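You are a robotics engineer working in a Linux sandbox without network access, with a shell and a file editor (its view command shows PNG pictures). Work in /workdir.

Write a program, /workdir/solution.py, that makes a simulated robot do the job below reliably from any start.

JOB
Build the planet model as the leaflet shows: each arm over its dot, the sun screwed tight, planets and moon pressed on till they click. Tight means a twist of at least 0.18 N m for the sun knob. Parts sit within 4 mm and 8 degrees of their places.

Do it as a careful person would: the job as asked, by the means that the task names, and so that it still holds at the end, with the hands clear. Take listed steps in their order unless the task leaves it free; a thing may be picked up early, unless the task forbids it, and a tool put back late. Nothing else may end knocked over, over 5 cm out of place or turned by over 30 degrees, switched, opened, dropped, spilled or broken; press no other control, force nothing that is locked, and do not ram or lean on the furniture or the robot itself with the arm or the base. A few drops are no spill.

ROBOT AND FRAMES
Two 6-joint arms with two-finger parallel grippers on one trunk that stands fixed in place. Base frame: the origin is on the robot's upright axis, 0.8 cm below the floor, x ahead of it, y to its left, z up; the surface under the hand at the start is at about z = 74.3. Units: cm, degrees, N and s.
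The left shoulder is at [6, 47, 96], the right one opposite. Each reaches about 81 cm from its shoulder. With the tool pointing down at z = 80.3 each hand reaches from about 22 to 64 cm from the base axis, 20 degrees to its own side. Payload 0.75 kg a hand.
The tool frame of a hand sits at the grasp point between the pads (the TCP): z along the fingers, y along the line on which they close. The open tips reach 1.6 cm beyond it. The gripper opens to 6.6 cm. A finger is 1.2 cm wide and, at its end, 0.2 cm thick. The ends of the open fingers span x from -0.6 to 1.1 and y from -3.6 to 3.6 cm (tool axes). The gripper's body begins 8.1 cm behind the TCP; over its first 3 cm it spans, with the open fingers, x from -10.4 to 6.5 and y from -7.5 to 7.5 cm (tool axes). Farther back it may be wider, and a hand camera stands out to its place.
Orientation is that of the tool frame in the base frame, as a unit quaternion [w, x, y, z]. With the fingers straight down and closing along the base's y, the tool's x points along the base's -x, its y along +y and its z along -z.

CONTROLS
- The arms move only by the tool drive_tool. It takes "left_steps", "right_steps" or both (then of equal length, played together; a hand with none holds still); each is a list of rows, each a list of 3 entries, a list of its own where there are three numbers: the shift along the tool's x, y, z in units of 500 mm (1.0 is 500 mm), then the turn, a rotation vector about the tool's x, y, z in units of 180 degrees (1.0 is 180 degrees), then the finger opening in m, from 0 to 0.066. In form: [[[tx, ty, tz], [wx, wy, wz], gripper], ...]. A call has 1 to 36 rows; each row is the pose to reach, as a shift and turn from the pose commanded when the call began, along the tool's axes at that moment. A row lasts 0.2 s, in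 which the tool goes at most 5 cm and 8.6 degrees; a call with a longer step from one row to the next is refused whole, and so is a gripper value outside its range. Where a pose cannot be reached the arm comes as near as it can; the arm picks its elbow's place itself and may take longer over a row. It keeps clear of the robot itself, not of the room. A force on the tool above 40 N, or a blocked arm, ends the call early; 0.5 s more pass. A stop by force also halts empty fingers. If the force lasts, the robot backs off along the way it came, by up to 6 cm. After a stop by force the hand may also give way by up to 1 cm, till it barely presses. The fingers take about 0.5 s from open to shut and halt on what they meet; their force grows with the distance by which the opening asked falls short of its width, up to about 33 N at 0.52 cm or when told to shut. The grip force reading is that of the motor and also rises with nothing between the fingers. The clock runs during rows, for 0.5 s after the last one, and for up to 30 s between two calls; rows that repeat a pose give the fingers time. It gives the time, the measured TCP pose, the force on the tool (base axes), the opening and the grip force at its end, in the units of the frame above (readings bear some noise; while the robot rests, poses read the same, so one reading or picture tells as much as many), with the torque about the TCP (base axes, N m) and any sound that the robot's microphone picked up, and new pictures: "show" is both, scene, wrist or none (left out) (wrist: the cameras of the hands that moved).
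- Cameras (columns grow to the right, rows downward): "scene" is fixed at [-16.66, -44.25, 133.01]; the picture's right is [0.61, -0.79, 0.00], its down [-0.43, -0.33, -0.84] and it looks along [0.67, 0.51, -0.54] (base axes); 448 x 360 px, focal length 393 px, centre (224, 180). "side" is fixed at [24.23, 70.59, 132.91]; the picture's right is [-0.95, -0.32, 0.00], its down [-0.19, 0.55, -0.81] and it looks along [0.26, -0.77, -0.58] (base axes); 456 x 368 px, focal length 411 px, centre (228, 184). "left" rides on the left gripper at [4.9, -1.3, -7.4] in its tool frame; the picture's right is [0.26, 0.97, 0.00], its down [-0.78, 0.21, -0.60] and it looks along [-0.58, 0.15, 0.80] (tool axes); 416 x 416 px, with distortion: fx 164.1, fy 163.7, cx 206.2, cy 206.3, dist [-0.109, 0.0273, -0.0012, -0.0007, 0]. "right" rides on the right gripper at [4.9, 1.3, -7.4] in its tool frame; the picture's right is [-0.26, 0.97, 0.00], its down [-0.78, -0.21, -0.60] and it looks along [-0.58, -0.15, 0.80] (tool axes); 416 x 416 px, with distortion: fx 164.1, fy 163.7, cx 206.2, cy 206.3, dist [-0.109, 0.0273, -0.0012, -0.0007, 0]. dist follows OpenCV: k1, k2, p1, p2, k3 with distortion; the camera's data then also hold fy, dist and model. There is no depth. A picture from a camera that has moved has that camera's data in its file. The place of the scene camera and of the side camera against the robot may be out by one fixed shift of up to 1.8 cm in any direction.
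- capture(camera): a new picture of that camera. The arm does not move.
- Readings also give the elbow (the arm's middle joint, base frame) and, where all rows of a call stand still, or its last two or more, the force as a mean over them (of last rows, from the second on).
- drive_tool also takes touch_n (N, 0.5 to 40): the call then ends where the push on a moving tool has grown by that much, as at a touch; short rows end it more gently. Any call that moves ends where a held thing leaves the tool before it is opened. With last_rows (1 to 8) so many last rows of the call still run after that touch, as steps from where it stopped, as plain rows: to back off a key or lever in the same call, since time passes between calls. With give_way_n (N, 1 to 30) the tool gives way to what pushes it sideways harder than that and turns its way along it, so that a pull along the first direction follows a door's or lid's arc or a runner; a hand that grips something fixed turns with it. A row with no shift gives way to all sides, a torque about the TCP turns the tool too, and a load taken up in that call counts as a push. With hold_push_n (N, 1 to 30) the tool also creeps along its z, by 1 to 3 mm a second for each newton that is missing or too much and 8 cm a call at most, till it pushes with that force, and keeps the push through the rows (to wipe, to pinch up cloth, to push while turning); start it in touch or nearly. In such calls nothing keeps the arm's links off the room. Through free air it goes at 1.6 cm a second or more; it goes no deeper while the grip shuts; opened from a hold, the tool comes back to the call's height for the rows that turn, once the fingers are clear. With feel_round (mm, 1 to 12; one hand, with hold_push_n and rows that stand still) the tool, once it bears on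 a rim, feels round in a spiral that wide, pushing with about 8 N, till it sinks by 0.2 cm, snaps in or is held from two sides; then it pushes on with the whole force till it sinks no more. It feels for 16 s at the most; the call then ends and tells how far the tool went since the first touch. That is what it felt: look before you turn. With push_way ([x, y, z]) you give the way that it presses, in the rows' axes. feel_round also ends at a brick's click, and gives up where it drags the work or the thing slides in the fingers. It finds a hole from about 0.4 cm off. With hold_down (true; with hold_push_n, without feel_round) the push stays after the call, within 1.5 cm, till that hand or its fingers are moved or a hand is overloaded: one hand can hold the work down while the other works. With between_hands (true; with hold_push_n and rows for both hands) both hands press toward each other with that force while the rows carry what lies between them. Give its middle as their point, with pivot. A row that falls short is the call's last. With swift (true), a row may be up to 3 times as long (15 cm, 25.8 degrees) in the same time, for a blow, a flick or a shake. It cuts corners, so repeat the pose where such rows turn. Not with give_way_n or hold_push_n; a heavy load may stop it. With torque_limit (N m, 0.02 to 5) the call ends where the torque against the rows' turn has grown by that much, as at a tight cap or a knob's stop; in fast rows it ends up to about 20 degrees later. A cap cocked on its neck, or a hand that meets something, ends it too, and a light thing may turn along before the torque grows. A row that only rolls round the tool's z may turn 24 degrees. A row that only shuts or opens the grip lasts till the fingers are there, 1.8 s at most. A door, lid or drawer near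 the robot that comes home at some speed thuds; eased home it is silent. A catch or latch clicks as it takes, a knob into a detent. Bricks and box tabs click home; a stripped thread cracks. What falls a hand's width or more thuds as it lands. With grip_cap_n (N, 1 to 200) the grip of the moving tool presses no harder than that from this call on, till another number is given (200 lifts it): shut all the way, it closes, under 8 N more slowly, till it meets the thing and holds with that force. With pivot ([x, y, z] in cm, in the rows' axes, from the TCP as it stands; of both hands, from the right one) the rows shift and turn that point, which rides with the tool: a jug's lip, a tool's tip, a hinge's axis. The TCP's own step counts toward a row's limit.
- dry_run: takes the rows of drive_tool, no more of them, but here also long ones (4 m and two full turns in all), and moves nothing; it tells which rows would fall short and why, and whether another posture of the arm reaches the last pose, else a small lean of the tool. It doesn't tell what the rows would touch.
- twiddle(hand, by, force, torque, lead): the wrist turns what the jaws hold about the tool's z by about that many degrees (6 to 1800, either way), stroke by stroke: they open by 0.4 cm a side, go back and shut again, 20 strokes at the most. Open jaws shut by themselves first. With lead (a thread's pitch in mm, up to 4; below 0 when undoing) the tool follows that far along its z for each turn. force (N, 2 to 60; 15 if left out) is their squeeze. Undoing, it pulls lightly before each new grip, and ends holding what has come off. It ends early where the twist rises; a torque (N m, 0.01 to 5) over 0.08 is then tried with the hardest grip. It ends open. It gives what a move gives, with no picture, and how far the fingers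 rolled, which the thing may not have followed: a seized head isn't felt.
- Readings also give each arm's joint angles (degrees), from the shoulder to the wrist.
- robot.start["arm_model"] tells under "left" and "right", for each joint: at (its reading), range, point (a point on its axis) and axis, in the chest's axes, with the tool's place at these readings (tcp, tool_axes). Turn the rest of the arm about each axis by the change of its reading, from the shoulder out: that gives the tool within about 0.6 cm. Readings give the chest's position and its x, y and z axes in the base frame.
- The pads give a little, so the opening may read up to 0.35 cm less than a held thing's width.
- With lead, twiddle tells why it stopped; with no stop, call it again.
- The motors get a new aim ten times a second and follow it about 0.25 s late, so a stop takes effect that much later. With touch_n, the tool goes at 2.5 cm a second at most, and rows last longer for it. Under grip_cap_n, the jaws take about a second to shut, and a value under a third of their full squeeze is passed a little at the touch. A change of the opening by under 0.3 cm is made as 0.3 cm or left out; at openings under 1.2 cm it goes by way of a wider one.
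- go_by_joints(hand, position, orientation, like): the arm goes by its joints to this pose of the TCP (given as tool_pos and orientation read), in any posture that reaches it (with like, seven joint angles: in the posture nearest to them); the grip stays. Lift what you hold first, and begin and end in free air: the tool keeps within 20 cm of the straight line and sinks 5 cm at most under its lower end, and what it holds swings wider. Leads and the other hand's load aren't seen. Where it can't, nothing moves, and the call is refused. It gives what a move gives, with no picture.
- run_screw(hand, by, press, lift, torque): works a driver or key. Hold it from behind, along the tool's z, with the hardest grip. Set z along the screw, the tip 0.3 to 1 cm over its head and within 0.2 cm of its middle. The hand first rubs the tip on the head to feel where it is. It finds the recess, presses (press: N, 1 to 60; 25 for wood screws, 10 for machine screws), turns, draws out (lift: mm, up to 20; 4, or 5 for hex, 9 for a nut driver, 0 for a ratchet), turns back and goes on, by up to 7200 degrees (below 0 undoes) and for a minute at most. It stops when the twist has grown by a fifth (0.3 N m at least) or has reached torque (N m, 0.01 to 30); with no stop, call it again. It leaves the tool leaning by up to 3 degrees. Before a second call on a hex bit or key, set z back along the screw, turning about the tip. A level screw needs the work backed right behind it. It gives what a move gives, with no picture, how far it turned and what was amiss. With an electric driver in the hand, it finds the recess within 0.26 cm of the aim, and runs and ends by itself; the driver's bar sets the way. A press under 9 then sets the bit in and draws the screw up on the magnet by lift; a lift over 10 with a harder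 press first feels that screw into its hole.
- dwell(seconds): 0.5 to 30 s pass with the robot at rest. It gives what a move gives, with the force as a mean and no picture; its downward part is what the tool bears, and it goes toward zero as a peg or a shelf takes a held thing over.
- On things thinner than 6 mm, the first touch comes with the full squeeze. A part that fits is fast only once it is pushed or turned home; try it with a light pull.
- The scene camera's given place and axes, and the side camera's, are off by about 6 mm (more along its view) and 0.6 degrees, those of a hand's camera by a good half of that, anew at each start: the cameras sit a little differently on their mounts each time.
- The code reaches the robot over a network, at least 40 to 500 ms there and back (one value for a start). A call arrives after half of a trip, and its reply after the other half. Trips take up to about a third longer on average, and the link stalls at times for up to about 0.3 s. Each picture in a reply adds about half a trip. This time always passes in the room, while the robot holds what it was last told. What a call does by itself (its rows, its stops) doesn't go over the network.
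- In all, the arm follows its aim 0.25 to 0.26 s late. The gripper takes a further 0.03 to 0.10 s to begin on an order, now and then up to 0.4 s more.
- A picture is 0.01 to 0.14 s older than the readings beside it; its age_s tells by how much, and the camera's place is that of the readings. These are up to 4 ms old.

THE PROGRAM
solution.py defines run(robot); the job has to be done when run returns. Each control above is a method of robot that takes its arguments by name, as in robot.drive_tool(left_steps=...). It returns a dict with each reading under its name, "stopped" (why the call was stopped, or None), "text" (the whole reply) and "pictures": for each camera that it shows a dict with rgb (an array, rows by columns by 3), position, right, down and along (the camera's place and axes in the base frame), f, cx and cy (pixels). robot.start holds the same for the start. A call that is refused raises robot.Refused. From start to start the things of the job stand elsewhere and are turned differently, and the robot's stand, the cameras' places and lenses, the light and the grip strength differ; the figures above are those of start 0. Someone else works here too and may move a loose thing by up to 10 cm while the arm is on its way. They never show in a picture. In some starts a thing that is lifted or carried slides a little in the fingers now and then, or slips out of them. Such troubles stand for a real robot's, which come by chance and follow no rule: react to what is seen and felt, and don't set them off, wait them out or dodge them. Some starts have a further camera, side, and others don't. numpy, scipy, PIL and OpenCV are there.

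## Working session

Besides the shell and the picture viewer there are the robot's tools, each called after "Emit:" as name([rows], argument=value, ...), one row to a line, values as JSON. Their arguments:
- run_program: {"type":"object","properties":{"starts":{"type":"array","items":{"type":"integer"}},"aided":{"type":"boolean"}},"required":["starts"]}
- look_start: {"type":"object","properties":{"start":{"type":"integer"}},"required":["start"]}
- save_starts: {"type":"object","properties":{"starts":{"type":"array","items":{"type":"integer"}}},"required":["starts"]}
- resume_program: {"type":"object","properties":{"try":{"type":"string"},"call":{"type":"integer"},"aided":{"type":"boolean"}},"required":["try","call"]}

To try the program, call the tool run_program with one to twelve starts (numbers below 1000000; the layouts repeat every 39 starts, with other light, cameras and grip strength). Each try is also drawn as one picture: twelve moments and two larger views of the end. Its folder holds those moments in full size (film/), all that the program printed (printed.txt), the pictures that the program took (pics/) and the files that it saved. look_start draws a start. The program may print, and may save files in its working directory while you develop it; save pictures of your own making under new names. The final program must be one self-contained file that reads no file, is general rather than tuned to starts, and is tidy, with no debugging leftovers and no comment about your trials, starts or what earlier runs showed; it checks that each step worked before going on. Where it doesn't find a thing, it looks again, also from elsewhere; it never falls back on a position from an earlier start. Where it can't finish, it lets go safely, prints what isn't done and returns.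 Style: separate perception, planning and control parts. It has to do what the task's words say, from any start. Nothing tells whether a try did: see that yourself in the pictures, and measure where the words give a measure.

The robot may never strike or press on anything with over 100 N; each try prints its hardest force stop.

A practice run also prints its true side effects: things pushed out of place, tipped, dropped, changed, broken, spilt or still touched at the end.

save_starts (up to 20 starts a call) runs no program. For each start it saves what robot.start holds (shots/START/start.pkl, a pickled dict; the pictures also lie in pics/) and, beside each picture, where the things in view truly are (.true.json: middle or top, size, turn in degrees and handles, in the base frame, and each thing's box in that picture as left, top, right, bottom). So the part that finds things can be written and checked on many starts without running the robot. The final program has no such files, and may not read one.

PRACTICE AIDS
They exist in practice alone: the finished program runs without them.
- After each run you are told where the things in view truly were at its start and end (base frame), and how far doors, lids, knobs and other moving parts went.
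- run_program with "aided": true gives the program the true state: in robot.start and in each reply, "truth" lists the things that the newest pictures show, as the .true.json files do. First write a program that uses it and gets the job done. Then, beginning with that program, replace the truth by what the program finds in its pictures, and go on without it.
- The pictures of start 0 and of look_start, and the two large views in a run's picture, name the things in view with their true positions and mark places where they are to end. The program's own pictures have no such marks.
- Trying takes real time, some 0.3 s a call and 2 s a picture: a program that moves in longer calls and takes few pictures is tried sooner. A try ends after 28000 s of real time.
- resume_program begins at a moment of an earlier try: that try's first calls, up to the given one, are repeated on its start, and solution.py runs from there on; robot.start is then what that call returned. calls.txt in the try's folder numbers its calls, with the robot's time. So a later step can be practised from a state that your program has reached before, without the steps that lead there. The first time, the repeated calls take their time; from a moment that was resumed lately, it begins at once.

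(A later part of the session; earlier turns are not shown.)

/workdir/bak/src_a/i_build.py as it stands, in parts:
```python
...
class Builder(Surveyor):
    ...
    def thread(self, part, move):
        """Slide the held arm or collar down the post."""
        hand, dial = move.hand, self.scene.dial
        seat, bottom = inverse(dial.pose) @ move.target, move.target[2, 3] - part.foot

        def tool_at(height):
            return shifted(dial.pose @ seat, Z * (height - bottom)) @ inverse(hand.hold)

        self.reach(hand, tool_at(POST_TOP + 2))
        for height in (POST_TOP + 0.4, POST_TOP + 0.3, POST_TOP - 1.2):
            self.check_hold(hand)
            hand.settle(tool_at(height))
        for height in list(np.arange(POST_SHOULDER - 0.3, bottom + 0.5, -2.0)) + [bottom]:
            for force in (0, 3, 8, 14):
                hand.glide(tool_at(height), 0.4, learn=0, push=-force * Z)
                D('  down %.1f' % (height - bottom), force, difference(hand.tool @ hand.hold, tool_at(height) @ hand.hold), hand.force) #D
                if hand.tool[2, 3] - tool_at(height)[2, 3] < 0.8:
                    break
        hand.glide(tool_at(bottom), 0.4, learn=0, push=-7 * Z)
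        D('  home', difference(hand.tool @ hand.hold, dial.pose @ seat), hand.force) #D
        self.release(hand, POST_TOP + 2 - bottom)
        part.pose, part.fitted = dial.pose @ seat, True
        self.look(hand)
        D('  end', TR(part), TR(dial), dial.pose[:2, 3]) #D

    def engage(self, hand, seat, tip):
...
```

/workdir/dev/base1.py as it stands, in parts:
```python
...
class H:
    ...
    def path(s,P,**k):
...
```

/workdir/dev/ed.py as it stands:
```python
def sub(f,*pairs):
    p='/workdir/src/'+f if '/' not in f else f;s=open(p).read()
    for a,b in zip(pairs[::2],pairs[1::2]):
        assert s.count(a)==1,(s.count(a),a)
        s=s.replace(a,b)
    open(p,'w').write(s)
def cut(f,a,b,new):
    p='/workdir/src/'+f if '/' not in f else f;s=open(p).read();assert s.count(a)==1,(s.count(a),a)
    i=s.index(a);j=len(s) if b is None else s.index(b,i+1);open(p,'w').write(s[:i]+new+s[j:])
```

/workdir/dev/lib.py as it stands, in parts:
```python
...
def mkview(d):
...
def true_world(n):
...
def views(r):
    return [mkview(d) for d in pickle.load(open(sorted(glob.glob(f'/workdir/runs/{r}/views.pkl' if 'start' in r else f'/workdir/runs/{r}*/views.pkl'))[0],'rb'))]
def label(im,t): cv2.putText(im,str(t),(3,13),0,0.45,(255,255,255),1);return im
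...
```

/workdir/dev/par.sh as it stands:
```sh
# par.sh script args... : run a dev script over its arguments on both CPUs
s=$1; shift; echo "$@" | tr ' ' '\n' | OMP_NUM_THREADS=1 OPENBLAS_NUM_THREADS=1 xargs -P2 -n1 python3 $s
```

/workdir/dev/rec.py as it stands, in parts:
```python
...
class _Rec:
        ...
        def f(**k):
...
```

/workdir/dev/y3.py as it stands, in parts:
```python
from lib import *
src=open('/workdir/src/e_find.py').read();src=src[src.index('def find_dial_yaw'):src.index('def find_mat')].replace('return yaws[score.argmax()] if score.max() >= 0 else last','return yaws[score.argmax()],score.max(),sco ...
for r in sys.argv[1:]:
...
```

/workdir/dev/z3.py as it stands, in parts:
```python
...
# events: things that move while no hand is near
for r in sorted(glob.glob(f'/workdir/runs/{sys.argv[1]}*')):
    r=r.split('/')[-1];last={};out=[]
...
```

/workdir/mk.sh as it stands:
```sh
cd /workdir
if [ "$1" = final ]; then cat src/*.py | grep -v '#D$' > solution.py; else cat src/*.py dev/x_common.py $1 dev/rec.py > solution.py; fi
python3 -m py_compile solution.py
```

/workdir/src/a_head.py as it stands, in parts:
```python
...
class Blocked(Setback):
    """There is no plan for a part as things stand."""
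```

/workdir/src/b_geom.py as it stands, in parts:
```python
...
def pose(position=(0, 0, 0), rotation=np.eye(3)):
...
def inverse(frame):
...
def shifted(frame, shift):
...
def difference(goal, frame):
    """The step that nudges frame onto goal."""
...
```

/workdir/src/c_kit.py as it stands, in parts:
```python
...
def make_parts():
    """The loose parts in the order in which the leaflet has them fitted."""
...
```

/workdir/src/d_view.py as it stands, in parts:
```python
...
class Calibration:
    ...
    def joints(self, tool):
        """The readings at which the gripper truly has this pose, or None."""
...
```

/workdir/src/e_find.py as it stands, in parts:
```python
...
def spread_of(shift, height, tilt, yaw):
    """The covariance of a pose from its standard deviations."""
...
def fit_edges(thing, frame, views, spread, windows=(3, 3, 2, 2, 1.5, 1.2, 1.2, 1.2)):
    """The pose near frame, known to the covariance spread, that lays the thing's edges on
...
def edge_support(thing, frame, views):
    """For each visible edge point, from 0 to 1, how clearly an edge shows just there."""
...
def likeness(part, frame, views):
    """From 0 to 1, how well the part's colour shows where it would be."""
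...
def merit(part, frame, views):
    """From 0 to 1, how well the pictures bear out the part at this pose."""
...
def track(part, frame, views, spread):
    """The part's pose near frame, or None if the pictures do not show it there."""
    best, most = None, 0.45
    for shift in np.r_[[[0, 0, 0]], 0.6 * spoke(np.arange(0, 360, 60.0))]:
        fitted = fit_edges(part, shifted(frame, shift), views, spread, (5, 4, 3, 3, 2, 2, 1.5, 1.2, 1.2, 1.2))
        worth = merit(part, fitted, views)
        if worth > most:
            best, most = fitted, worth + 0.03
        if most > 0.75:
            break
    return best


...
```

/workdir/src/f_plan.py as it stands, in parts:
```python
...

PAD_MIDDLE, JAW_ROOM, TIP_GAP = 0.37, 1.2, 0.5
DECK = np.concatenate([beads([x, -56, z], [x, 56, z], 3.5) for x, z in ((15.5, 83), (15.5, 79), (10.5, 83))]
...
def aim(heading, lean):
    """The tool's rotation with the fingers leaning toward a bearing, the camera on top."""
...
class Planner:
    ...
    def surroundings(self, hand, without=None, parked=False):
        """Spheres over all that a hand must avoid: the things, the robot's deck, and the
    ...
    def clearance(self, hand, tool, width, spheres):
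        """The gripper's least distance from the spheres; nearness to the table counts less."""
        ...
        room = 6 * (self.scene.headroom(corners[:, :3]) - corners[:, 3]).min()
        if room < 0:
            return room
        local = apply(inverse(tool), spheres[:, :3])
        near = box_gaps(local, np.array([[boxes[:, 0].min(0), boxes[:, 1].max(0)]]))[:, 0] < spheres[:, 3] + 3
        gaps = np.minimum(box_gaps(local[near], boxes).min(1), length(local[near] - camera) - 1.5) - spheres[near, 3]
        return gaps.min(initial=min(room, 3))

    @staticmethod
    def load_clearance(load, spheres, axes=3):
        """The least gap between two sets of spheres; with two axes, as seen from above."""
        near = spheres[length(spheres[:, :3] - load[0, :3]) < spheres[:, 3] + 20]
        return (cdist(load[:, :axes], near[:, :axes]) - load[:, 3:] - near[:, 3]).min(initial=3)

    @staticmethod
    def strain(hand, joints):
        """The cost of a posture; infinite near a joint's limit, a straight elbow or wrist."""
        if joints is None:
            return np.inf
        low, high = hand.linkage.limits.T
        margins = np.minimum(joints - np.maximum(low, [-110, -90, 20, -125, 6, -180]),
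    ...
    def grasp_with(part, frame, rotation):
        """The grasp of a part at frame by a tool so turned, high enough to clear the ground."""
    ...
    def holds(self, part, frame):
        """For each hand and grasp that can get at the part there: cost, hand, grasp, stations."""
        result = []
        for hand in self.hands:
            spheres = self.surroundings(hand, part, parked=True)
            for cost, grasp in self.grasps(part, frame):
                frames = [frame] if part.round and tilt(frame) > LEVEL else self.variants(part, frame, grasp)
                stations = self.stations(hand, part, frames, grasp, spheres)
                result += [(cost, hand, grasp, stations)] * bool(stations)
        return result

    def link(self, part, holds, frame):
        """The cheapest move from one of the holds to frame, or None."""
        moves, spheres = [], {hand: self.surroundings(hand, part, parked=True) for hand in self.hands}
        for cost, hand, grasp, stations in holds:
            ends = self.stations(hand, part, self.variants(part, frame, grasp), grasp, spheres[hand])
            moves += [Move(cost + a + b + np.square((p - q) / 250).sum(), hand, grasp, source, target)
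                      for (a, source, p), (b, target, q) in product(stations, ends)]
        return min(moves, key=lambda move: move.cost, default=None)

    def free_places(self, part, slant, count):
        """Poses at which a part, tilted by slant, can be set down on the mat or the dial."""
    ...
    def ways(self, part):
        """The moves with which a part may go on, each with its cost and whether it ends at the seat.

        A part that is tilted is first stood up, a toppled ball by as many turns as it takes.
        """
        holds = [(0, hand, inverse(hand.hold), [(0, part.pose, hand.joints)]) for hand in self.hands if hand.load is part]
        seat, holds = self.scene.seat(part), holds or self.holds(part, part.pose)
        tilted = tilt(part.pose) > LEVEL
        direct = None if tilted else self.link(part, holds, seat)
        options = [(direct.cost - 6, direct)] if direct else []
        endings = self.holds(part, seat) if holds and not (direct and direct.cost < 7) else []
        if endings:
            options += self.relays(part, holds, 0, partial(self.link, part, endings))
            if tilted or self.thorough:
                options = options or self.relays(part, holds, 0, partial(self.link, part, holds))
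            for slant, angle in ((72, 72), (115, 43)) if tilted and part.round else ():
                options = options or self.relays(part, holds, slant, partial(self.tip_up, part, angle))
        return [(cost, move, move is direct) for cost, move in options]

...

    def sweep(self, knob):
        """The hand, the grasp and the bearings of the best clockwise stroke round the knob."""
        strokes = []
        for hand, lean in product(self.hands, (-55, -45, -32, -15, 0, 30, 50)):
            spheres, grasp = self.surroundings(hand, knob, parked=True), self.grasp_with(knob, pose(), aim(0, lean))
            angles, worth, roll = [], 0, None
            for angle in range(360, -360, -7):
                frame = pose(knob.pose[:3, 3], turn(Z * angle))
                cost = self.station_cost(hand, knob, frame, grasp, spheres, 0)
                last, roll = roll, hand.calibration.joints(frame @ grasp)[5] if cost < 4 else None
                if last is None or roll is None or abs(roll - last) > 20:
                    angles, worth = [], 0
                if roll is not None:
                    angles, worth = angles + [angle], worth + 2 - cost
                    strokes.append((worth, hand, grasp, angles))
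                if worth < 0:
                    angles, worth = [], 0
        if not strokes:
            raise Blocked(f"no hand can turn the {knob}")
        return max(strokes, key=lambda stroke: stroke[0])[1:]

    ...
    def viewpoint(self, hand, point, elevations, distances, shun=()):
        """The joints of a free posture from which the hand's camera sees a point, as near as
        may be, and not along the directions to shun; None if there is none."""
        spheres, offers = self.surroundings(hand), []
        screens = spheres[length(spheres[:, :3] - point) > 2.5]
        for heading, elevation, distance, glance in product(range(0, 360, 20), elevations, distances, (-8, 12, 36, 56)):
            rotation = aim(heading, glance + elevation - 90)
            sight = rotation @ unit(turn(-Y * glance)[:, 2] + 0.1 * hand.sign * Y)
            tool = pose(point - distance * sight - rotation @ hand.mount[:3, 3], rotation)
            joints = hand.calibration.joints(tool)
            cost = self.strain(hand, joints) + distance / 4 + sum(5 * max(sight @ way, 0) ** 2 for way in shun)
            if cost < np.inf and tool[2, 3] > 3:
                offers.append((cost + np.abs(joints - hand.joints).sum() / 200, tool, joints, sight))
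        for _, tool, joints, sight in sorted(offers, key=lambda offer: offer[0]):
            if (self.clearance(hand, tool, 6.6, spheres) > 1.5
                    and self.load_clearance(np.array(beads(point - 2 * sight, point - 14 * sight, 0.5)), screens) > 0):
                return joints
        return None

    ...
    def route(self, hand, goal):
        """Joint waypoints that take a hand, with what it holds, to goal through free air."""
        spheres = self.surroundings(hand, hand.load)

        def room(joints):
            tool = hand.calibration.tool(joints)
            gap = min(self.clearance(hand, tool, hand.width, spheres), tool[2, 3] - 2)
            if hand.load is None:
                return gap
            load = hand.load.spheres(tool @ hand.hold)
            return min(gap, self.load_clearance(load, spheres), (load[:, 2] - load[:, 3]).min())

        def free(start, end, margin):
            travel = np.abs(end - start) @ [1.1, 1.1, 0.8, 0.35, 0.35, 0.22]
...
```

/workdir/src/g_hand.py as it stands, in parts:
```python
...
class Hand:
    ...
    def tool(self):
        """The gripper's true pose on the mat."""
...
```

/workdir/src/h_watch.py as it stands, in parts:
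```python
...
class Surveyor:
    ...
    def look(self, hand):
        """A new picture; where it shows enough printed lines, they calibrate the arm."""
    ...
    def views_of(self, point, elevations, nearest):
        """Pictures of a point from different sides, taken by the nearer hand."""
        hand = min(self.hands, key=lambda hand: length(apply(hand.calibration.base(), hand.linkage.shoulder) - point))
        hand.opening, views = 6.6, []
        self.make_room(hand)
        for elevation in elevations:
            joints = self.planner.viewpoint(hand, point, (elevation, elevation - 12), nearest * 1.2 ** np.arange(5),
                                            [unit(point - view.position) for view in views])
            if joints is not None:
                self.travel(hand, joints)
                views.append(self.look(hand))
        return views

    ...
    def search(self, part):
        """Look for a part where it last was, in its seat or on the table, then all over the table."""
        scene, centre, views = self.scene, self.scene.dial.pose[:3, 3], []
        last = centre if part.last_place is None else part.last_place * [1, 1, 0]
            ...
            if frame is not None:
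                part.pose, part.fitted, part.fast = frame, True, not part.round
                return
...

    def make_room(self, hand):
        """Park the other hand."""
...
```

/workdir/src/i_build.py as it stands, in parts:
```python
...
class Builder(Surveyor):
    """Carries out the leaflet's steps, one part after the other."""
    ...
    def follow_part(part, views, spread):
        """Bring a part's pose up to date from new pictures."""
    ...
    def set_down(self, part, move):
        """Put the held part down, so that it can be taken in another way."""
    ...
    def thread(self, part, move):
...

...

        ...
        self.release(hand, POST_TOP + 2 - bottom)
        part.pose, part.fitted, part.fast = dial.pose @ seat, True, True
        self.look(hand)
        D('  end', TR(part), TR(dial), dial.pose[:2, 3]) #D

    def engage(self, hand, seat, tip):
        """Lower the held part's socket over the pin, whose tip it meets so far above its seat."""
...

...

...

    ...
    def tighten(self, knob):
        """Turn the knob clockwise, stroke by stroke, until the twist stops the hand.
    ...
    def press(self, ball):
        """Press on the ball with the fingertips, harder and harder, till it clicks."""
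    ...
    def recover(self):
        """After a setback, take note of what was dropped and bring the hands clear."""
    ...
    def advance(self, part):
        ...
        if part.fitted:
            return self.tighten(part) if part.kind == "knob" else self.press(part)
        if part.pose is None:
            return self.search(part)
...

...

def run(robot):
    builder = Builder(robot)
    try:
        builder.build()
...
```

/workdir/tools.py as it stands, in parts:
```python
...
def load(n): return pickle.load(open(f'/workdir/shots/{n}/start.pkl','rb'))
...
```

```bash
cd /workdir/dev; cat > z11.py <<'EOF'
from lib import *
P=make_parts()
for r in sorted(glob.glob(f'/workdir/runs/{sys.argv[1]}*')):
    Vd=pickle.load(open(r+'/views.pkl','rb'));t=''
    for p,d in zip(P,[d for d in Vd if d['by']=='thread']):
        v=mkview(d);f=d['poses'][str(p)];g=fit_edges(p,f,[v],spread_of(.1,.1,1,2))
        ev=lambda f:(edge_support(p,f,[v])-.4).sum()
        t+=' %.2f/%.2f(%.1f,%.0f)'%(merit(p,g,[v]),likeness(p,g,[v]),difference(g,f)[2],difference(g,f)[5])
    print(r[-2:],t)
EOF
python3 z11.py 024; sh par.sh u9.py 7 15 28
```

```text
t1  0.74/0.86(0.1,-0) 0.78/0.88(0.0,3) 0.80/0.95(0.0,-0) 0.80/0.93(0.1,-0) 0.70/0.93(0.1,-0) 0.62/0.76(-0.0,1)
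10  0.81/0.83(0.1,-0) 0.88/0.92(0.0,-0) 0.79/0.91(0.1,2) 0.83/0.87(0.0,0) 0.89/0.99(0.0,0) 0.83/0.92(0.0,0) 0.65/0.76(0.0,1)
t2  0.80/0.94(-0.0,0) 0.73/0.96(0.1,-0) 0.73/0.69(0.1,0) 0.81/0.93(0.0,0) 0.77/0.78(0.1,-0) 0.86/0.99(0.1,-1)
t3  0.82/0.97(0.1,2) 0.85/0.97(-0.0,-0) 0.85/0.91(0.0,-1) 0.82/0.91(0.0,-0) 0.83/0.91(0.1,-0) 0.81/0.97(0.0,0) 0.67/0.75(-0.0,-0)
t4  0.74/0.95(0.1,1) 0.89/0.98(-0.0,-0) 0.72/0.66(-0.0,-0) 0.83/0.94(0.1,1) 0.85/0.99(0.1,-0) 0.78/0.90(0.0,-1) 0.46/0.65(0.1,-0)
t5  0.77/0.97(0.1,-0) 0.57/0.67(-0.0,-0) 0.83/0.91(0.0,-0) 0.85/0.94(0.1,1) 0.82/0.99(-0.0,-1) 0.82/0.93(0.1,-0) 0.37/0.70(0.1,-0)
t8  0.76/0.84(0.1,0) 0.75/0.96(0.1,0) 0.81/0.86(0.0,0) 0.70/0.72(-0.0,0) 0.66/0.62(-0.0,-0) 0.72/0.80(-0.0,0)
t9  0.69/0.95(0.1,1) 0.84/0.95(0.1,-0) 0.74/0.88(0.1,1) 0.88/0.99(0.0,-0) 0.83/0.97(0.1,0) 0.78/0.89(0.1,-0) 0.65/0.71(0.0,-1)
 7 l35 l40 l30 r35c l30 r-27>l30c l30 r35 l22/l25 r-45/l25 l35/l25 r30/r25 r30/l25 l30/l0 r30/r25 10s
28 l-45 r30 l30>r35c r35c l35 r21c>l35c l40 r35 l30>r40/r40 l40/l25 l40/l40 r30/r25 r30/r25 l35/l25 r35/r25 27s
15 l35c r35 l24>r-30 r30 l35>l35c r-30>l40c l35 r35 l35/l25 [r]/r40 l35/r25 r30>l40/l40 r30>l-45/l40 l35>r30/r25 r30>l35/l25 55s
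```

```bash
cd /workdir/dev; cat > z12.py <<'EOF'
from lib import *
sc,H,pl=true_world(15);c=sc.dial.pose[:3,3];sc.mat=np.array([c+[-19,-33,-.8],c+[14,33,0]])
for p in sc.parts:
    if str(p)=='mercury ball': break
    p.pose=sc.seat(p)
seat=sc.seat(p);print(seat[:3,3]-c)
for depth,room in ((.9,1.2),(.9,.5),(1.2,.5)):
  p.depth=depth;out=[]
  for h in H:
    sp=pl.surroundings(h,p,True)
    for hd in range(0,360,5):
        for lean in range(-48,61,3):
            t=seat@p_g if 0 else seat@pl.grasp_with(p,seat,aim(hd,lean));q=h.calibration.joints(t)
            if pl.strain(h,q)==np.inf: continue
            out.append((round(min(pl.clearance(h,t,w,sp) for w in(p.span,p.span+room)),2),h.side[0],hd,lean,round(q[2]),round(pl.strain(h,h.calibration.joints(shifted(t,4*Z))),1)))
  print(depth,room,[tuple(map(str,o)) for o in sorted([o for o in out if o[3]<43])[::-1][:5]])
EOF
python3 z12.py | tr -d "'"
```

```text
[ 3.59 -1.24 13.04]
0.9 1.2 [(-0.58, l, 160, -39, 27, inf), (-0.61, r, 265, -48, 33, 3.6), (-0.64, r, 265, -45, 27, inf), (-0.65, r, 85, 42, 24, inf), (-0.69, r, 260, -48, 42, 0.7)]
0.9 0.5 [(-0.32, r, 265, -48, 33, 3.6), (-0.35, r, 265, -45, 27, inf), (-0.36, r, 85, 42, 24, inf), (-0.38, r, 260, -48, 42, 0.7), (-0.4, r, 260, -45, 37, 1.6)]
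1.2 0.5 [(-0.18, r, 265, -48, 34, 2.8), (-0.2, r, 265, -45, 28, inf), (-0.2, r, 85, 42, 26, inf), (-0.23, r, 260, -48, 43, 0.6), (-0.26, r, 260, -45, 38, 1.4)]
```

```bash
cd /workdir && cat > /tmp/e10.py <<'EOF'
import sys; sys.path.insert(0,'/workdir/dev')
from ed import *
sub('e_find.py','best, most = None, 0.45','best, most = None, 0.3 if part.fitted else 0.42')
sub('i_build.py','''        part.pose, part.fitted, part.fast = dial.pose @ seat, True, True
        self.look(hand)
''','''        part.pose, part.fitted = dial.pose @ seat, True
        self.follow_part(part, [self.look(hand)], spread_of(0.1, 0.1, 1, 2))
        self.check_seat(part)
''','''    def engage(''','''    def check_seat(self, part):
        """Accept an arm or the collar that is seen on the post if it is well down and over its dot."""
        seat = self.scene.seat(part)
        miss = difference(part.pose, seat)
        part.fitted = part.fast = miss[2] < 0.6 and (part.kind == "collar" or abs(miss[5]) < 8)
        if part.fast:
            part.pose = seat

    def engage(''','''            return self.tighten(part) if part.kind == "knob" else self.press(part)
''','''            return {"knob": self.tighten, "ball": self.press}.get(part.kind, self.check_seat)(part)
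''')
sub('h_watch.py','part.pose, part.fitted, part.fast = frame, True, not part.round','part.pose, part.fitted = frame, True')
cut('i_build.py','''

def run(robot):''',None,'''
    def stand_clear(self):
        """Put down what is still held and park both hands."""
        self.recover()
        for hand in self.hands:
            if hand.load is not None:
                self.set_down(hand.load, self.planner.way_down(hand))
        for hand in self.hands:
            hand.opening = OPEN
            self.make_room(hand)


def run(robot):
    builder = Builder(robot)
    for stage in (builder.build, builder.stand_clear):
        try:
            stage()
        except Setback as setback:
            print(f"Stopped: {setback}")
    undone = [str(part) for part in builder.scene.parts if not part.fast]
    print("Not done: " + ", ".join(undone) if undone else "The planet model is built.")
''')
sub('f_plan.py','PAD_MIDDLE, JAW_ROOM, TIP_GAP = 0.37, 1.2, 0.5','OPEN, PAD_MIDDLE, JAW_ROOM, TIP_GAP = 6.6, 0.37, 1.2, 0.5','tool, 6.6, spheres','tool, OPEN, spheres',
'''        holds = [(0, hand, inverse(hand.hold), [(0, part.pose, hand.joints)]) for hand in self.hands if hand.load is part]
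''','''        holds = [self.present_hold(hand) for hand in self.hands if hand.load is part]
''','''    def link(''','''    @staticmethod
    def present_hold(hand):
        return 0, hand, inverse(hand.hold), [(0, hand.load.pose, hand.joints)]

    def link(''','''    def sweep(''','''    def way_down(self, hand):
        """A move that puts a hand's load down anywhere."""
        for slant in (0, 72):
            for place in self.free_places(hand.load, slant, 1000):
                if move := self.link(hand.load, [self.present_hold(hand)], place):
                    return move
        raise Blocked(f"there is no place to put the {hand.load}")

    def sweep(''')
sub('h_watch.py','hand.opening, views = 6.6, []','hand.opening, views = OPEN, []')
sub('i_build.py','''        for hand in self.hands:
            hand.opening = OPEN
            self.make_room(hand)
''','''        for hand in self.hands:
            self.make_room(hand)
''')
sub('f_plan.py','''gap = min(self.clearance(hand, tool, hand.width, spheres), tool[2, 3] - 2)''','''gap = min(tool[2, 3] - 2, *(self.clearance(hand, tool, width, spheres) for width in widths))''',
'''        spheres = self.surroundings(hand, hand.load)

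        def room''','''        spheres = self.surroundings(hand, hand.load)
        widths = [hand.width] if hand.load or abs(hand.opening - hand.width) < 0.5 else [hand.width, hand.opening]

        def room''')
EOF
python3 /tmp/e10.py; sh mk.sh dev/x_0.py
```

```text
(no output)
```

Emit:
run_program(starts=[0,7,11,12,14,16,18,28,30,35], aided=true)

```text
start 0: the program ran to its end; ended at 1352 s after 853 calls; force stops 0; side effects: none; picture: runs/028_start0/film.png
truly, at the start (base frame, cm): star dial middle [46.3, -3.0, 81.4], turned -95.0 degrees; saturn arm middle [32.8, 21.8, 80.1], turned -95.0 degrees; jupiter arm middle [29.0, -25.8, 79.4], turned -95.0 degrees; mars arm middle [43.3, 30.2, 78.8], turned 160.0 degrees; earth arm middle [35.0, -26.2, 78.1], turned -95.0 degrees; venus arm middle [43.9, 21.3, 77.5], turned -110.0 degrees; mercury arm middle [42.3, -31.0, 76.8], turned 100.0 degrees; spacer collar middle [51.9, 14.7, 75.7], turned 177.0 degrees; saturn ball middle [57.6, 28.4, 76.6], turned -136.0 degrees; jupiter ball middle [56.9, -23.8, 76.9], turned -107.0 degrees; mars ball middle [32.4, 32.2, 76.2], turned -6.0 degrees; earth ball middle [46.0, -19.3, 76.3], turned -1.0 degrees; moon ball middle [42.3, -18.1, 75.9], turned 75.0 degrees; venus ball middle [29.2, 11.1, 76.3], turned -83.0 degrees; mercury ball middle [29.8, -0.4, 76.1], turned -175.0 degrees; sun knob middle [30.5, -13.9, 77.3], turned -95.0 degrees
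truly, at the end (base frame, cm): star dial middle [45.9, -3.5, 81.4], turned -93.0 degrees; saturn arm middle [46.1, 1.9, 82.7], turned 87.0 degrees; jupiter arm middle [45.6, -8.0, 83.3], turned -93.0 degrees; mars arm middle [49.2, -1.8, 84.0], turned 27.0 degrees; earth arm middle [41.9, -5.5, 84.6], turned -153.0 degrees; venus arm middle [47.7, -4.6, 85.3], turned -33.0 degrees; mercury arm middle [44.6, -2.6, 85.9], turned 147.0 degrees; spacer collar middle [45.9, -3.4, 86.1], turned -127.0 degrees; saturn ball middle [57.5, 28.4, 76.6], turned -136.0 degrees; jupiter ball middle [56.8, -23.8, 76.9], turned -107.0 degrees; mars ball middle [53.1, -5.0, 77.8], turned -142.0 degrees; earth ball middle [45.9, -19.3, 76.3], turned -1.0 degrees; moon ball middle [42.2, -18.1, 75.9], turned 75.0 degrees; venus ball middle [50.2, -6.3, 88.2], turned -98.0 degrees; mercury ball middle [42.7, -1.4, 88.0], turned -105.0 degrees; sun knob middle [45.9, -3.5, 88.8], turned 160.0 degrees

start 7: the program ran to its end; ended at 477 s after 308 calls; force stops 0; side effects: none; picture: runs/028_start7/film.png
truly, at the start (base frame, cm): star dial middle [48.5, 4.9, 81.4], turned -88.0 degrees; saturn arm middle [32.3, 27.9, 80.0], turned -88.0 degrees; jupiter arm middle [33.3, -22.0, 79.4], turned -68.0 degrees; mars arm middle [29.6, 11.0, 78.8], turned -112.0 degrees; earth arm middle [39.9, -19.4, 78.1], turned -88.0 degrees; venus arm middle [47.9, 31.4, 77.5], turned -88.0 degrees; mercury arm middle [62.5, -11.9, 76.8], turned -97.0 degrees; spacer collar middle [49.6, 22.9, 75.7], turned -110.0 degrees; saturn ball middle [58.4, 30.8, 76.6], turned -144.0 degrees; jupiter ball middle [57.2, -27.4, 76.9], turned 100.0 degrees; mars ball middle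 [41.1, 35.9, 76.1], turned 34.0 degrees; earth ball middle [50.0, -17.2, 76.3], turned -163.0 degrees; moon ball middle [47.6, -10.1, 75.9], turned 141.0 degrees; venus ball middle [38.3, 31.3, 76.3], turned -46.0 degrees; mercury ball middle [55.0, -22.3, 76.0], turned -153.0 degrees; sun knob middle [46.0, -25.4, 77.3], turned 18.0 degrees
truly, at the end (base frame, cm): star dial middle [48.6, 5.3, 81.4], turned -88.0 degrees; saturn arm middle [48.4, 10.7, 82.7], turned 91.0 degrees; jupiter arm middle [48.7, 0.7, 83.3], turned -88.0 degrees; mars arm middle [51.8, 7.3, 84.0], turned 32.0 degrees; earth arm middle [44.8, 2.9, 84.6], turned -149.0 degrees; venus arm middle [50.5, 4.3, 85.3], turned -28.0 degrees; mercury arm middle [39.9, 7.9, 78.4], turned 81.0 degrees; spacer collar middle [49.6, 22.9, 75.7], turned -110.0 degrees; saturn ball middle [58.4, 30.8, 76.6], turned -144.0 degrees; jupiter ball middle [57.2, -27.4, 76.9], turned 100.0 degrees; mars ball middle [41.1, 35.9, 76.1], turned 34.0 degrees; earth ball middle [50.0, -17.2, 76.3], turned -163.0 degrees; moon ball middle [47.6, -10.1, 75.9], turned 141.0 degrees; venus ball middle [38.3, 31.3, 76.3], turned -46.0 degrees; mercury ball middle [55.1, -22.3, 76.0], turned -153.0 degrees; sun knob middle [46.1, -25.4, 77.3], turned 18.0 degrees

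start 11: the program ran to its end; ended at 1461 s after 917 calls; force stops 0; side effects: none; picture: runs/028_start11/film.png
truly, at the start (base frame, cm): star dial middle [50.0, 6.2, 79.9], turned -95.0 degrees; saturn arm middle [36.7, 31.0, 78.6], turned -95.0 degrees; jupiter arm middle [46.5, -14.0, 77.7], turned -87.0 degrees; mars arm middle [43.7, 34.9, 77.3], turned 77.0 degrees; earth arm middle [33.4, 11.2, 76.3], turned 96.0 degrees; venus arm middle [48.7, 31.2, 76.0], turned -95.0 degrees; mercury arm middle [53.3, -21.6, 75.3], turned 106.0 degrees; spacer collar middle [55.7, 30.0, 74.2], turned 128.0 degrees; saturn ball middle [61.5, 24.5, 75.1], turned 160.0 degrees; jupiter ball middle [61.0, -22.4, 75.4], turned 23.0 degrees; mars ball middle [49.0, 37.9, 74.7], turned 42.0 degrees; earth ball middle [31.6, -5.4, 74.8], turned -47.0 degrees; moon ball middle [54.9, -29.2, 73.6], turned -102.0 degrees; venus ball middle [55.8, 36.4, 74.8], turned 86.0 degrees; mercury ball middle [41.6, -25.0, 74.5], turned -109.0 degrees; sun knob middle [31.0, 1.5, 75.8], turned -7.0 degrees
truly, at the end (base frame, cm): star dial middle [49.1, 6.5, 79.9], turned -93.0 degrees; saturn arm middle [49.5, 11.8, 81.2], turned 87.0 degrees; jupiter arm middle [48.9, 1.9, 81.8], turned -93.0 degrees; mars arm middle [52.5, 8.1, 82.5], turned 26.0 degrees; earth arm middle [45.1, 4.4, 83.1], turned -153.0 degrees; venus arm middle [50.9, 5.3, 83.8], turned -34.0 degrees; mercury arm middle [47.9, 7.3, 84.4], turned 147.0 degrees; spacer collar middle [49.1, 6.4, 84.6], turned 71.0 degrees; saturn ball middle [49.8, 18.0, 87.0], turned 163.0 degrees; jupiter ball middle [65.0, -29.1, 74.5], turned -162.0 degrees; mars ball middle [56.7, 10.2, 86.6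], turned -30.0 degrees; earth ball middle [43.1, 3.4, 86.8], turned -180.0 degrees; moon ball middle [40.4, 2.1, 86.4], turned -105.0 degrees; venus ball middle [53.5, 3.6, 86.7], turned -152.0 degrees; mercury ball middle [45.9, 8.6, 86.5], turned -72.0 degrees; sun knob middle [49.1, 6.5, 87.3], turned -84.0 degrees

start 12: the program ran to its end; ended at 1173 s after 696 calls; force stops 0; side effects: none; picture: runs/028_start12/film.png
truly, at the start (base frame, cm): star dial middle [48.0, 3.8, 80.0], turned -85.0 degrees; saturn arm middle [31.1, 12.4, 78.4], turned 93.0 degrees; jupiter arm middle [32.3, -20.5, 77.8], turned -63.0 degrees; mars arm middle [35.7, 30.8, 77.4], turned 132.0 degrees; earth arm middle [45.6, -12.5, 76.4], turned -179.0 degrees; venus arm middle [44.5, 31.3, 76.0], turned -77.0 degrees; mercury arm middle [51.0, -20.3, 75.4], turned 139.0 degrees; spacer collar middle [50.9, 31.0, 74.3], turned 91.0 degrees; saturn ball middle [45.7, 23.8, 75.1], turned 11.0 degrees; jupiter ball middle [59.3, -12.4, 75.4], turned -65.0 degrees; mars ball middle [52.8, 20.4, 74.7], turned 172.0 degrees; earth ball middle [63.6, -28.0, 74.9], turned -176.0 degrees; moon ball middle [58.5, -23.1, 74.5], turned 172.0 degrees; venus ball middle [27.2, 34.3, 74.8], turned -8.0 degrees; mercury ball middle [39.4, -29.4, 74.6], turned -96.0 degrees; sun knob middle [32.3, -10.3, 75.8], turned 25.0 degrees
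truly, at the end (base frame, cm): star dial middle [47.6, 4.1, 80.0], turned -84.0 degrees; saturn arm middle [47.1, 9.4, 81.3], turned 96.0 degrees; jupiter arm middle [48.2, -0.5, 81.9], turned -83.0 degrees; mars arm middle [50.7, 6.3, 82.5], turned 36.0 degrees; earth arm middle [44.0, 1.4, 83.2], turned -144.0 degrees; venus arm middle [49.6, 3.2, 83.8], turned -24.0 degrees; mercury arm middle [46.3, 4.7, 84.5], turned 157.0 degrees; spacer collar middle [47.7, 4.0, 84.6], turned 15.0 degrees; saturn ball middle [45.7, 23.8, 75.1], turned 11.0 degrees; jupiter ball middle [59.3, -12.4, 75.4], turned -65.0 degrees; mars ball middle [54.4, 9.0, 86.7], turned -156.0 degrees; earth ball middle [63.6, -28.0, 74.9], turned -176.0 degrees; moon ball middle [58.5, -23.1, 74.5], turned 172.0 degrees; venus ball middle [52.4, 1.9, 86.8], turned -158.0 degrees; mercury ball middle [44.1, 5.6, 86.5], turned -19.0 degrees; sun knob middle [47.6, 4.1, 87.4], turned -16.0 degrees

start 14: the program ran to its end; ended at 1128 s after 646 calls; force stops 0; side effects: none; picture: runs/028_start14/film.png
truly, at the start (base frame, cm): star dial middle [48.2, -0.1, 81.2], turned -91.0 degrees; saturn arm middle [33.0, 23.6, 79.8], turned -91.0 degrees; jupiter arm middle [32.5, -24.1, 79.2], turned -91.0 degrees; mars arm middle [39.0, 24.7, 78.6], turned -91.0 degrees; earth arm middle [38.5, -24.0, 77.9], turned -91.0 degrees; venus arm middle [47.3, 18.3, 77.3], turned -125.0 degrees; mercury arm middle [51.2, -32.7, 76.6], turned 175.0 degrees; spacer collar middle [46.8, 33.0, 75.5], turned 124.0 degrees; saturn ball middle [57.8, 31.1, 76.3], turned 52.0 degrees; jupiter ball middle [53.2, -23.5, 76.7], turned -113.0 degrees; mars ball middle [56.1, 24.4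, 75.9], turned 74.0 degrees; earth ball middle [68.5, -28.9, 75.0], turned 32.0 degrees; moon ball middle [44.1, -28.6, 75.7], turned -78.0 degrees; venus ball middle [38.0, 16.1, 76.0], turned 71.0 degrees; mercury ball middle [30.4, -6.1, 75.8], turned 19.0 degrees; sun knob middle [33.3, -12.1, 77.0], turned -91.0 degrees
truly, at the end (base frame, cm): star dial middle [47.7, 0.0, 81.2], turned -89.0 degrees; saturn arm middle [47.6, 5.4, 82.5], turned 91.0 degrees; jupiter arm middle [47.8, -4.5, 83.1], turned -89.0 degrees; mars arm middle [51.0, 2.0, 83.8], turned 31.0 degrees; earth arm middle [43.9, -2.2, 84.4], turned -149.0 degrees; venus arm middle [49.6, -1.0, 85.0], turned -29.0 degrees; mercury arm middle [46.4, 0.8, 85.7], turned 151.0 degrees; spacer collar middle [47.7, 0.0, 85.8], turned 35.0 degrees; saturn ball middle [57.8, 31.1, 76.3], turned 52.0 degrees; jupiter ball middle [53.3, -23.5, 76.7], turned -113.0 degrees; mars ball middle [56.1, 24.3, 75.9], turned 74.0 degrees; earth ball middle [68.5, -28.9, 75.0], turned 32.0 degrees; moon ball middle [44.1, -28.6, 75.7], turned -78.0 degrees; venus ball middle [49.4, 5.3, 77.4], turned 59.0 degrees; mercury ball middle [30.4, -6.1, 75.8], turned 19.0 degrees; sun knob middle [47.7, 0.0, 88.6], turned 157.0 degrees

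start 16: the program ran to its end; ended at 508 s after 305 calls; force stops 0; side effects: none; picture: runs/028_start16/film.png
truly, at the start (base frame, cm): star dial middle [51.2, 0.6, 81.1], turned -87.0 degrees; saturn arm middle [34.6, 23.3, 79.8], turned -87.0 degrees; jupiter arm middle [35.8, -27.4, 78.9], turned -102.0 degrees; mars arm middle [40.5, 24.8, 78.5], turned -87.0 degrees; earth arm middle [44.9, -25.7, 77.5], turned 107.0 degrees; venus arm middle [54.0, 20.1, 77.2], turned 103.0 degrees; mercury arm middle [54.6, -16.6, 76.5], turned -37.0 degrees; spacer collar middle [30.8, 10.5, 75.1], turned 72.0 degrees; saturn ball middle [54.4, 30.6, 76.3], turned -137.0 degrees; jupiter ball middle [55.4, -31.0, 76.6], turned 41.0 degrees; mars ball middle [43.7, 34.0, 75.9], turned 66.0 degrees; earth ball middle [36.1, -5.3, 76.0], turned 2.0 degrees; moon ball middle [65.5, -32.3, 75.6], turned -158.0 degrees; venus ball middle [32.5, -1.8, 76.0], turned 28.0 degrees; mercury ball middle [65.3, -18.2, 75.8], turned 159.0 degrees; sun knob middle [37.1, -12.4, 77.0], turned -87.0 degrees
truly, at the end (base frame, cm): star dial middle [51.1, 0.6, 81.1], turned -87.0 degrees; saturn arm middle [50.8, 6.0, 82.4], turned 93.0 degrees; jupiter arm middle [51.3, -3.9, 83.1], turned -87.0 degrees; mars arm middle [54.3, 2.7, 83.7], turned 33.0 degrees; earth arm middle [47.4, -1.8, 84.3], turned -147.0 degrees; venus arm middle [53.1, -0.4, 85.0], turned -27.0 degrees; mercury arm middle [49.9, 1.3, 85.6], turned 153.0 degrees; spacer collar middle [30.7, 10.5, 75.1], turned 73.0 degrees; saturn ball middle [54.4, 30.6, 76.3], turned -137.0 degrees; jupiter ball middle [55.4, -31.0, 76.6], turned 41.0 degrees; mars ball middle [43.7, 34.0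, 75.9], turned 66.0 degrees; earth ball middle [36.1, -5.3, 76.0], turned 2.0 degrees; moon ball middle [65.5, -32.3, 75.6], turned -158.0 degrees; venus ball middle [32.5, -1.8, 76.0], turned 28.0 degrees; mercury ball middle [65.3, -18.2, 75.8], turned 159.0 degrees; sun knob middle [37.0, -12.4, 77.0], turned -87.0 degrees

start 18: the program ran to its end; ended at 1911 s after 1042 calls; force stops 0; side effects: none; picture: runs/028_start18/film.png
truly, at the start (base frame, cm): star dial middle [50.0, 6.6, 80.4], turned -88.0 degrees; saturn arm middle [33.6, 29.6, 79.0], turned -88.0 degrees; jupiter arm middle [35.5, -15.3, 78.2], turned 90.0 degrees; mars arm middle [47.4, 34.5, 77.8], turned 61.0 degrees; earth arm middle [50.4, -19.8, 76.8], turned -173.0 degrees; venus arm middle [32.2, 1.7, 76.5], turned -139.0 degrees; mercury arm middle [50.0, -25.9, 75.8], turned -2.0 degrees; spacer collar middle [31.6, 18.2, 74.7], turned 132.0 degrees; saturn ball middle [57.0, 33.8, 75.5], turned -176.0 degrees; jupiter ball middle [65.4, -19.9, 75.8], turned 82.0 degrees; mars ball middle [56.2, 39.8, 75.1], turned 62.0 degrees; earth ball middle [61.9, -24.7, 75.3], turned 13.0 degrees; moon ball middle [30.4, -6.1, 73.9], turned -70.0 degrees; venus ball middle [38.2, 29.8, 75.2], turned -16.0 degrees; mercury ball middle [55.2, -24.5, 75.0], turned 34.0 degrees; sun knob middle [43.0, -10.7, 76.2], turned 121.0 degrees
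truly, at the end (base frame, cm): star dial middle [50.7, 6.7, 80.4], turned -86.0 degrees; saturn arm middle [50.3, 12.0, 81.7], turned 93.0 degrees; jupiter arm middle [51.0, 2.1, 82.3], turned -86.0 degrees; mars arm middle [53.8, 8.8, 82.9], turned 34.0 degrees; earth arm middle [46.9, 4.2, 83.6], turned -146.0 degrees; venus arm middle [52.6, 5.7, 84.2], turned -27.0 degrees; mercury arm middle [49.3, 7.4, 84.9], turned 152.0 degrees; spacer collar middle [50.6, 6.6, 85.0], turned 45.0 degrees; saturn ball middle [57.0, 33.8, 75.5], turned -176.0 degrees; jupiter ball middle [65.4, -19.9, 75.8], turned 82.0 degrees; mars ball middle [57.6, 11.4, 87.1], turned 74.0 degrees; earth ball middle [67.4, -5.4, 74.2], turned -109.0 degrees; moon ball middle [42.5, 1.3, 86.8], turned 165.0 degrees; venus ball middle [55.3, 4.3, 87.2], turned -152.0 degrees; mercury ball middle [47.3, 8.5, 86.9], turned 49.0 degrees; sun knob middle [50.7, 6.7, 87.8], turned 80.0 degrees

start 28: the program ran to its end; ended at 1349 s after 968 calls; force stops 0; side effects: none; picture: runs/028_start28/film.png
truly, at the start (base frame, cm): star dial middle [55.5, -1.3, 80.9], turned -92.0 degrees; saturn arm middle [41.1, 22.9, 79.5], turned -92.0 degrees; jupiter arm middle [39.1, -24.7, 78.8], turned -92.0 degrees; mars arm middle [46.1, 18.8, 78.3], turned -98.0 degrees; earth arm middle [45.1, -24.9, 77.5], turned -92.0 degrees; venus arm middle [53.2, 21.9, 76.9], turned 61.0 degrees; mercury arm middle [51.1, -23.6, 76.3], turned -92.0 degrees; spacer collar middle [46.4, 32.4, 75.1], turned -74.0 degrees; saturn ball middle [52.5, 31.1, 76.0], turned -174.0 degrees; jupiter ball middle [50.3, -34.0, 76.3], turned -93.0 degrees; mars ball middle [61.0, 27.6, 75.6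], turned -161.0 degrees; earth ball middle [64.1, -31.6, 75.7], turned 131.0 degrees; moon ball middle [56.9, -16.8, 75.4], turned -37.0 degrees; venus ball middle [62.2, 16.7, 75.7], turned -45.0 degrees; mercury ball middle [39.4, -14.3, 75.5], turned -130.0 degrees; sun knob middle [37.2, 9.1, 76.7], turned -143.0 degrees
truly, at the end (base frame, cm): star dial middle [55.1, -1.6, 80.9], turned -86.0 degrees; saturn arm middle [54.8, 3.7, 82.1], turned 94.0 degrees; jupiter arm middle [55.4, -6.2, 82.8], turned -86.0 degrees; mars arm middle [58.3, 0.4, 83.4], turned 33.0 degrees; earth arm middle [51.3, -4.1, 84.0], turned -147.0 degrees; venus arm middle [57.0, -2.6, 84.7], turned -27.0 degrees; mercury arm middle [53.8, -1.0, 85.3], turned 153.0 degrees; spacer collar middle [55.1, -1.6, 85.5], turned -140.0 degrees; saturn ball middle [52.5, 31.1, 76.0], turned -174.0 degrees; jupiter ball middle [50.3, -33.9, 76.3], turned -93.0 degrees; mars ball middle [61.1, 27.7, 75.6], turned -161.0 degrees; earth ball middle [64.1, -31.5, 75.7], turned 131.0 degrees; moon ball middle [57.0, -16.8, 75.4], turned -37.0 degrees; venus ball middle [74.9, -3.2, 74.8], turned -63.0 degrees; mercury ball middle [39.5, -14.3, 75.5], turned -130.0 degrees; sun knob middle [55.1, -1.6, 88.3], turned 133.0 degrees

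start 30: the program ran to its end; ended at 1173 s after 568 calls; force stops 0; side effects: none; picture: runs/028_start30/film.png
truly, at the start (base frame, cm): star dial middle [46.4, 4.1, 80.6], turned -88.0 degrees; saturn arm middle [30.3, 27.1, 79.2], turned -88.0 degrees; jupiter arm middle [31.7, -23.1, 78.6], turned -85.0 degrees; mars arm middle [36.2, 28.5, 78.0], turned -88.0 degrees; earth arm middle [28.8, 7.4, 77.0], turned 90.0 degrees; venus arm middle [47.3, 23.5, 76.7], turned 126.0 degrees; mercury arm middle [44.5, -23.1, 76.0], turned -47.0 degrees; spacer collar middle [47.8, 35.8, 74.9], turned 23.0 degrees; saturn ball middle [55.9, 21.9, 75.7], turned 67.0 degrees; jupiter ball middle [51.2, -20.8, 76.0], turned 51.0 degrees; mars ball middle [41.4, 19.8, 75.3], turned -53.0 degrees; earth ball middle [26.4, -8.8, 74.7], turned -114.0 degrees; moon ball middle [49.5, -12.9, 75.1], turned -99.0 degrees; venus ball middle [41.4, 34.9, 75.4], turned 75.0 degrees; mercury ball middle [67.0, -14.8, 74.2], turned -31.0 degrees; sun knob middle [37.6, -15.6, 76.4], turned 177.0 degrees
truly, at the end (base frame, cm): star dial middle [45.9, 4.3, 80.6], turned -86.0 degrees; saturn arm middle [45.6, 9.7, 81.9], turned 94.0 degrees; jupiter arm middle [46.3, -0.2, 82.5], turned -86.0 degrees; mars arm middle [49.1, 6.4, 83.1], turned 34.0 degrees; earth arm middle [42.3, 1.8, 83.8], turned -145.0 degrees; venus arm middle [47.9, 3.3, 84.4], turned -27.0 degrees; mercury arm middle [44.6, 5.0, 85.1], turned 154.0 degrees; spacer collar middle [46.0, 4.3, 85.2], turned -73.0 degrees; saturn ball middle [55.9, 21.9, 75.7], turned 67.0 degrees; jupiter ball middle [51.2, -20.8, 76.0], turned 51.0 degrees; mars ball middle [41.4, 19.8, 75.3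], turned -53.0 degrees; earth ball middle [26.4, -8.8, 74.7], turned -114.0 degrees; moon ball middle [49.5, -12.9, 75.1], turned -99.0 degrees; venus ball middle [50.6, 2.0, 87.4], turned -25.0 degrees; mercury ball middle [67.0, -14.8, 74.2], turned -31.0 degrees; sun knob middle [45.9, 4.3, 88.0], turned 171.0 degrees

start 35: the program ran to its end; ended at 432 s after 279 calls; force stops 0; side effects: none; picture: runs/028_start35/film.png
truly, at the start (base frame, cm): star dial middle [51.0, 3.4, 79.8], turned -93.0 degrees; saturn arm middle [37.0, 27.8, 78.5], turned -93.0 degrees; jupiter arm middle [34.2, -19.8, 77.8], turned -93.0 degrees; mars arm middle [43.2, 24.9, 77.2], turned 93.0 degrees; earth arm middle [40.2, -20.1, 76.5], turned -93.0 degrees; venus arm middle [55.2, 36.8, 75.9], turned 11.0 degrees; mercury arm middle [52.7, -18.3, 75.2], turned -153.0 degrees; spacer collar middle [48.2, 34.8, 74.1], turned -3.0 degrees; saturn ball middle [53.6, 27.8, 75.0], turned 105.0 degrees; jupiter ball middle [66.1, -26.5, 74.2], turned -110.0 degrees; mars ball middle [64.3, 33.6, 74.6], turned 152.0 degrees; earth ball middle [45.4, -18.9, 74.7], turned -81.0 degrees; moon ball middle [65.3, -29.3, 73.5], turned -59.0 degrees; venus ball middle [41.8, 37.6, 74.7], turned -28.0 degrees; mercury ball middle [63.5, -17.8, 74.5], turned 38.0 degrees; sun knob middle [31.8, -4.5, 75.7], turned -109.0 degrees
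truly, at the end (base frame, cm): star dial middle [51.3, 3.2, 79.8], turned -93.0 degrees; saturn arm middle [51.5, 8.5, 81.1], turned 87.0 degrees; jupiter arm middle [51.0, -1.4, 81.8], turned -93.0 degrees; mars arm middle [54.6, 4.9, 82.4], turned 27.0 degrees; earth arm middle [47.3, 1.1, 83.0], turned -152.0 degrees; venus arm middle [53.1, 2.0, 83.7], turned -32.0 degrees; mercury arm middle [46.8, 0.8, 77.2], turned 117.0 degrees; spacer collar middle [48.2, 34.8, 74.1], turned -3.0 degrees; saturn ball middle [53.6, 27.8, 75.0], turned 105.0 degrees; jupiter ball middle [66.1, -26.5, 74.2], turned -110.0 degrees; mars ball middle [64.3, 33.6, 74.6], turned 152.0 degrees; earth ball middle [45.4, -18.9, 74.7], turned -81.0 degrees; moon ball middle [65.3, -29.3, 73.5], turned -59.0 degrees; venus ball middle [41.8, 37.6, 74.7], turned -28.0 degrees; mercury ball middle [63.5, -17.8, 74.5], turned 38.0 degrees; sun knob middle [31.8, -4.5, 75.7], turned -109.0 degrees
```

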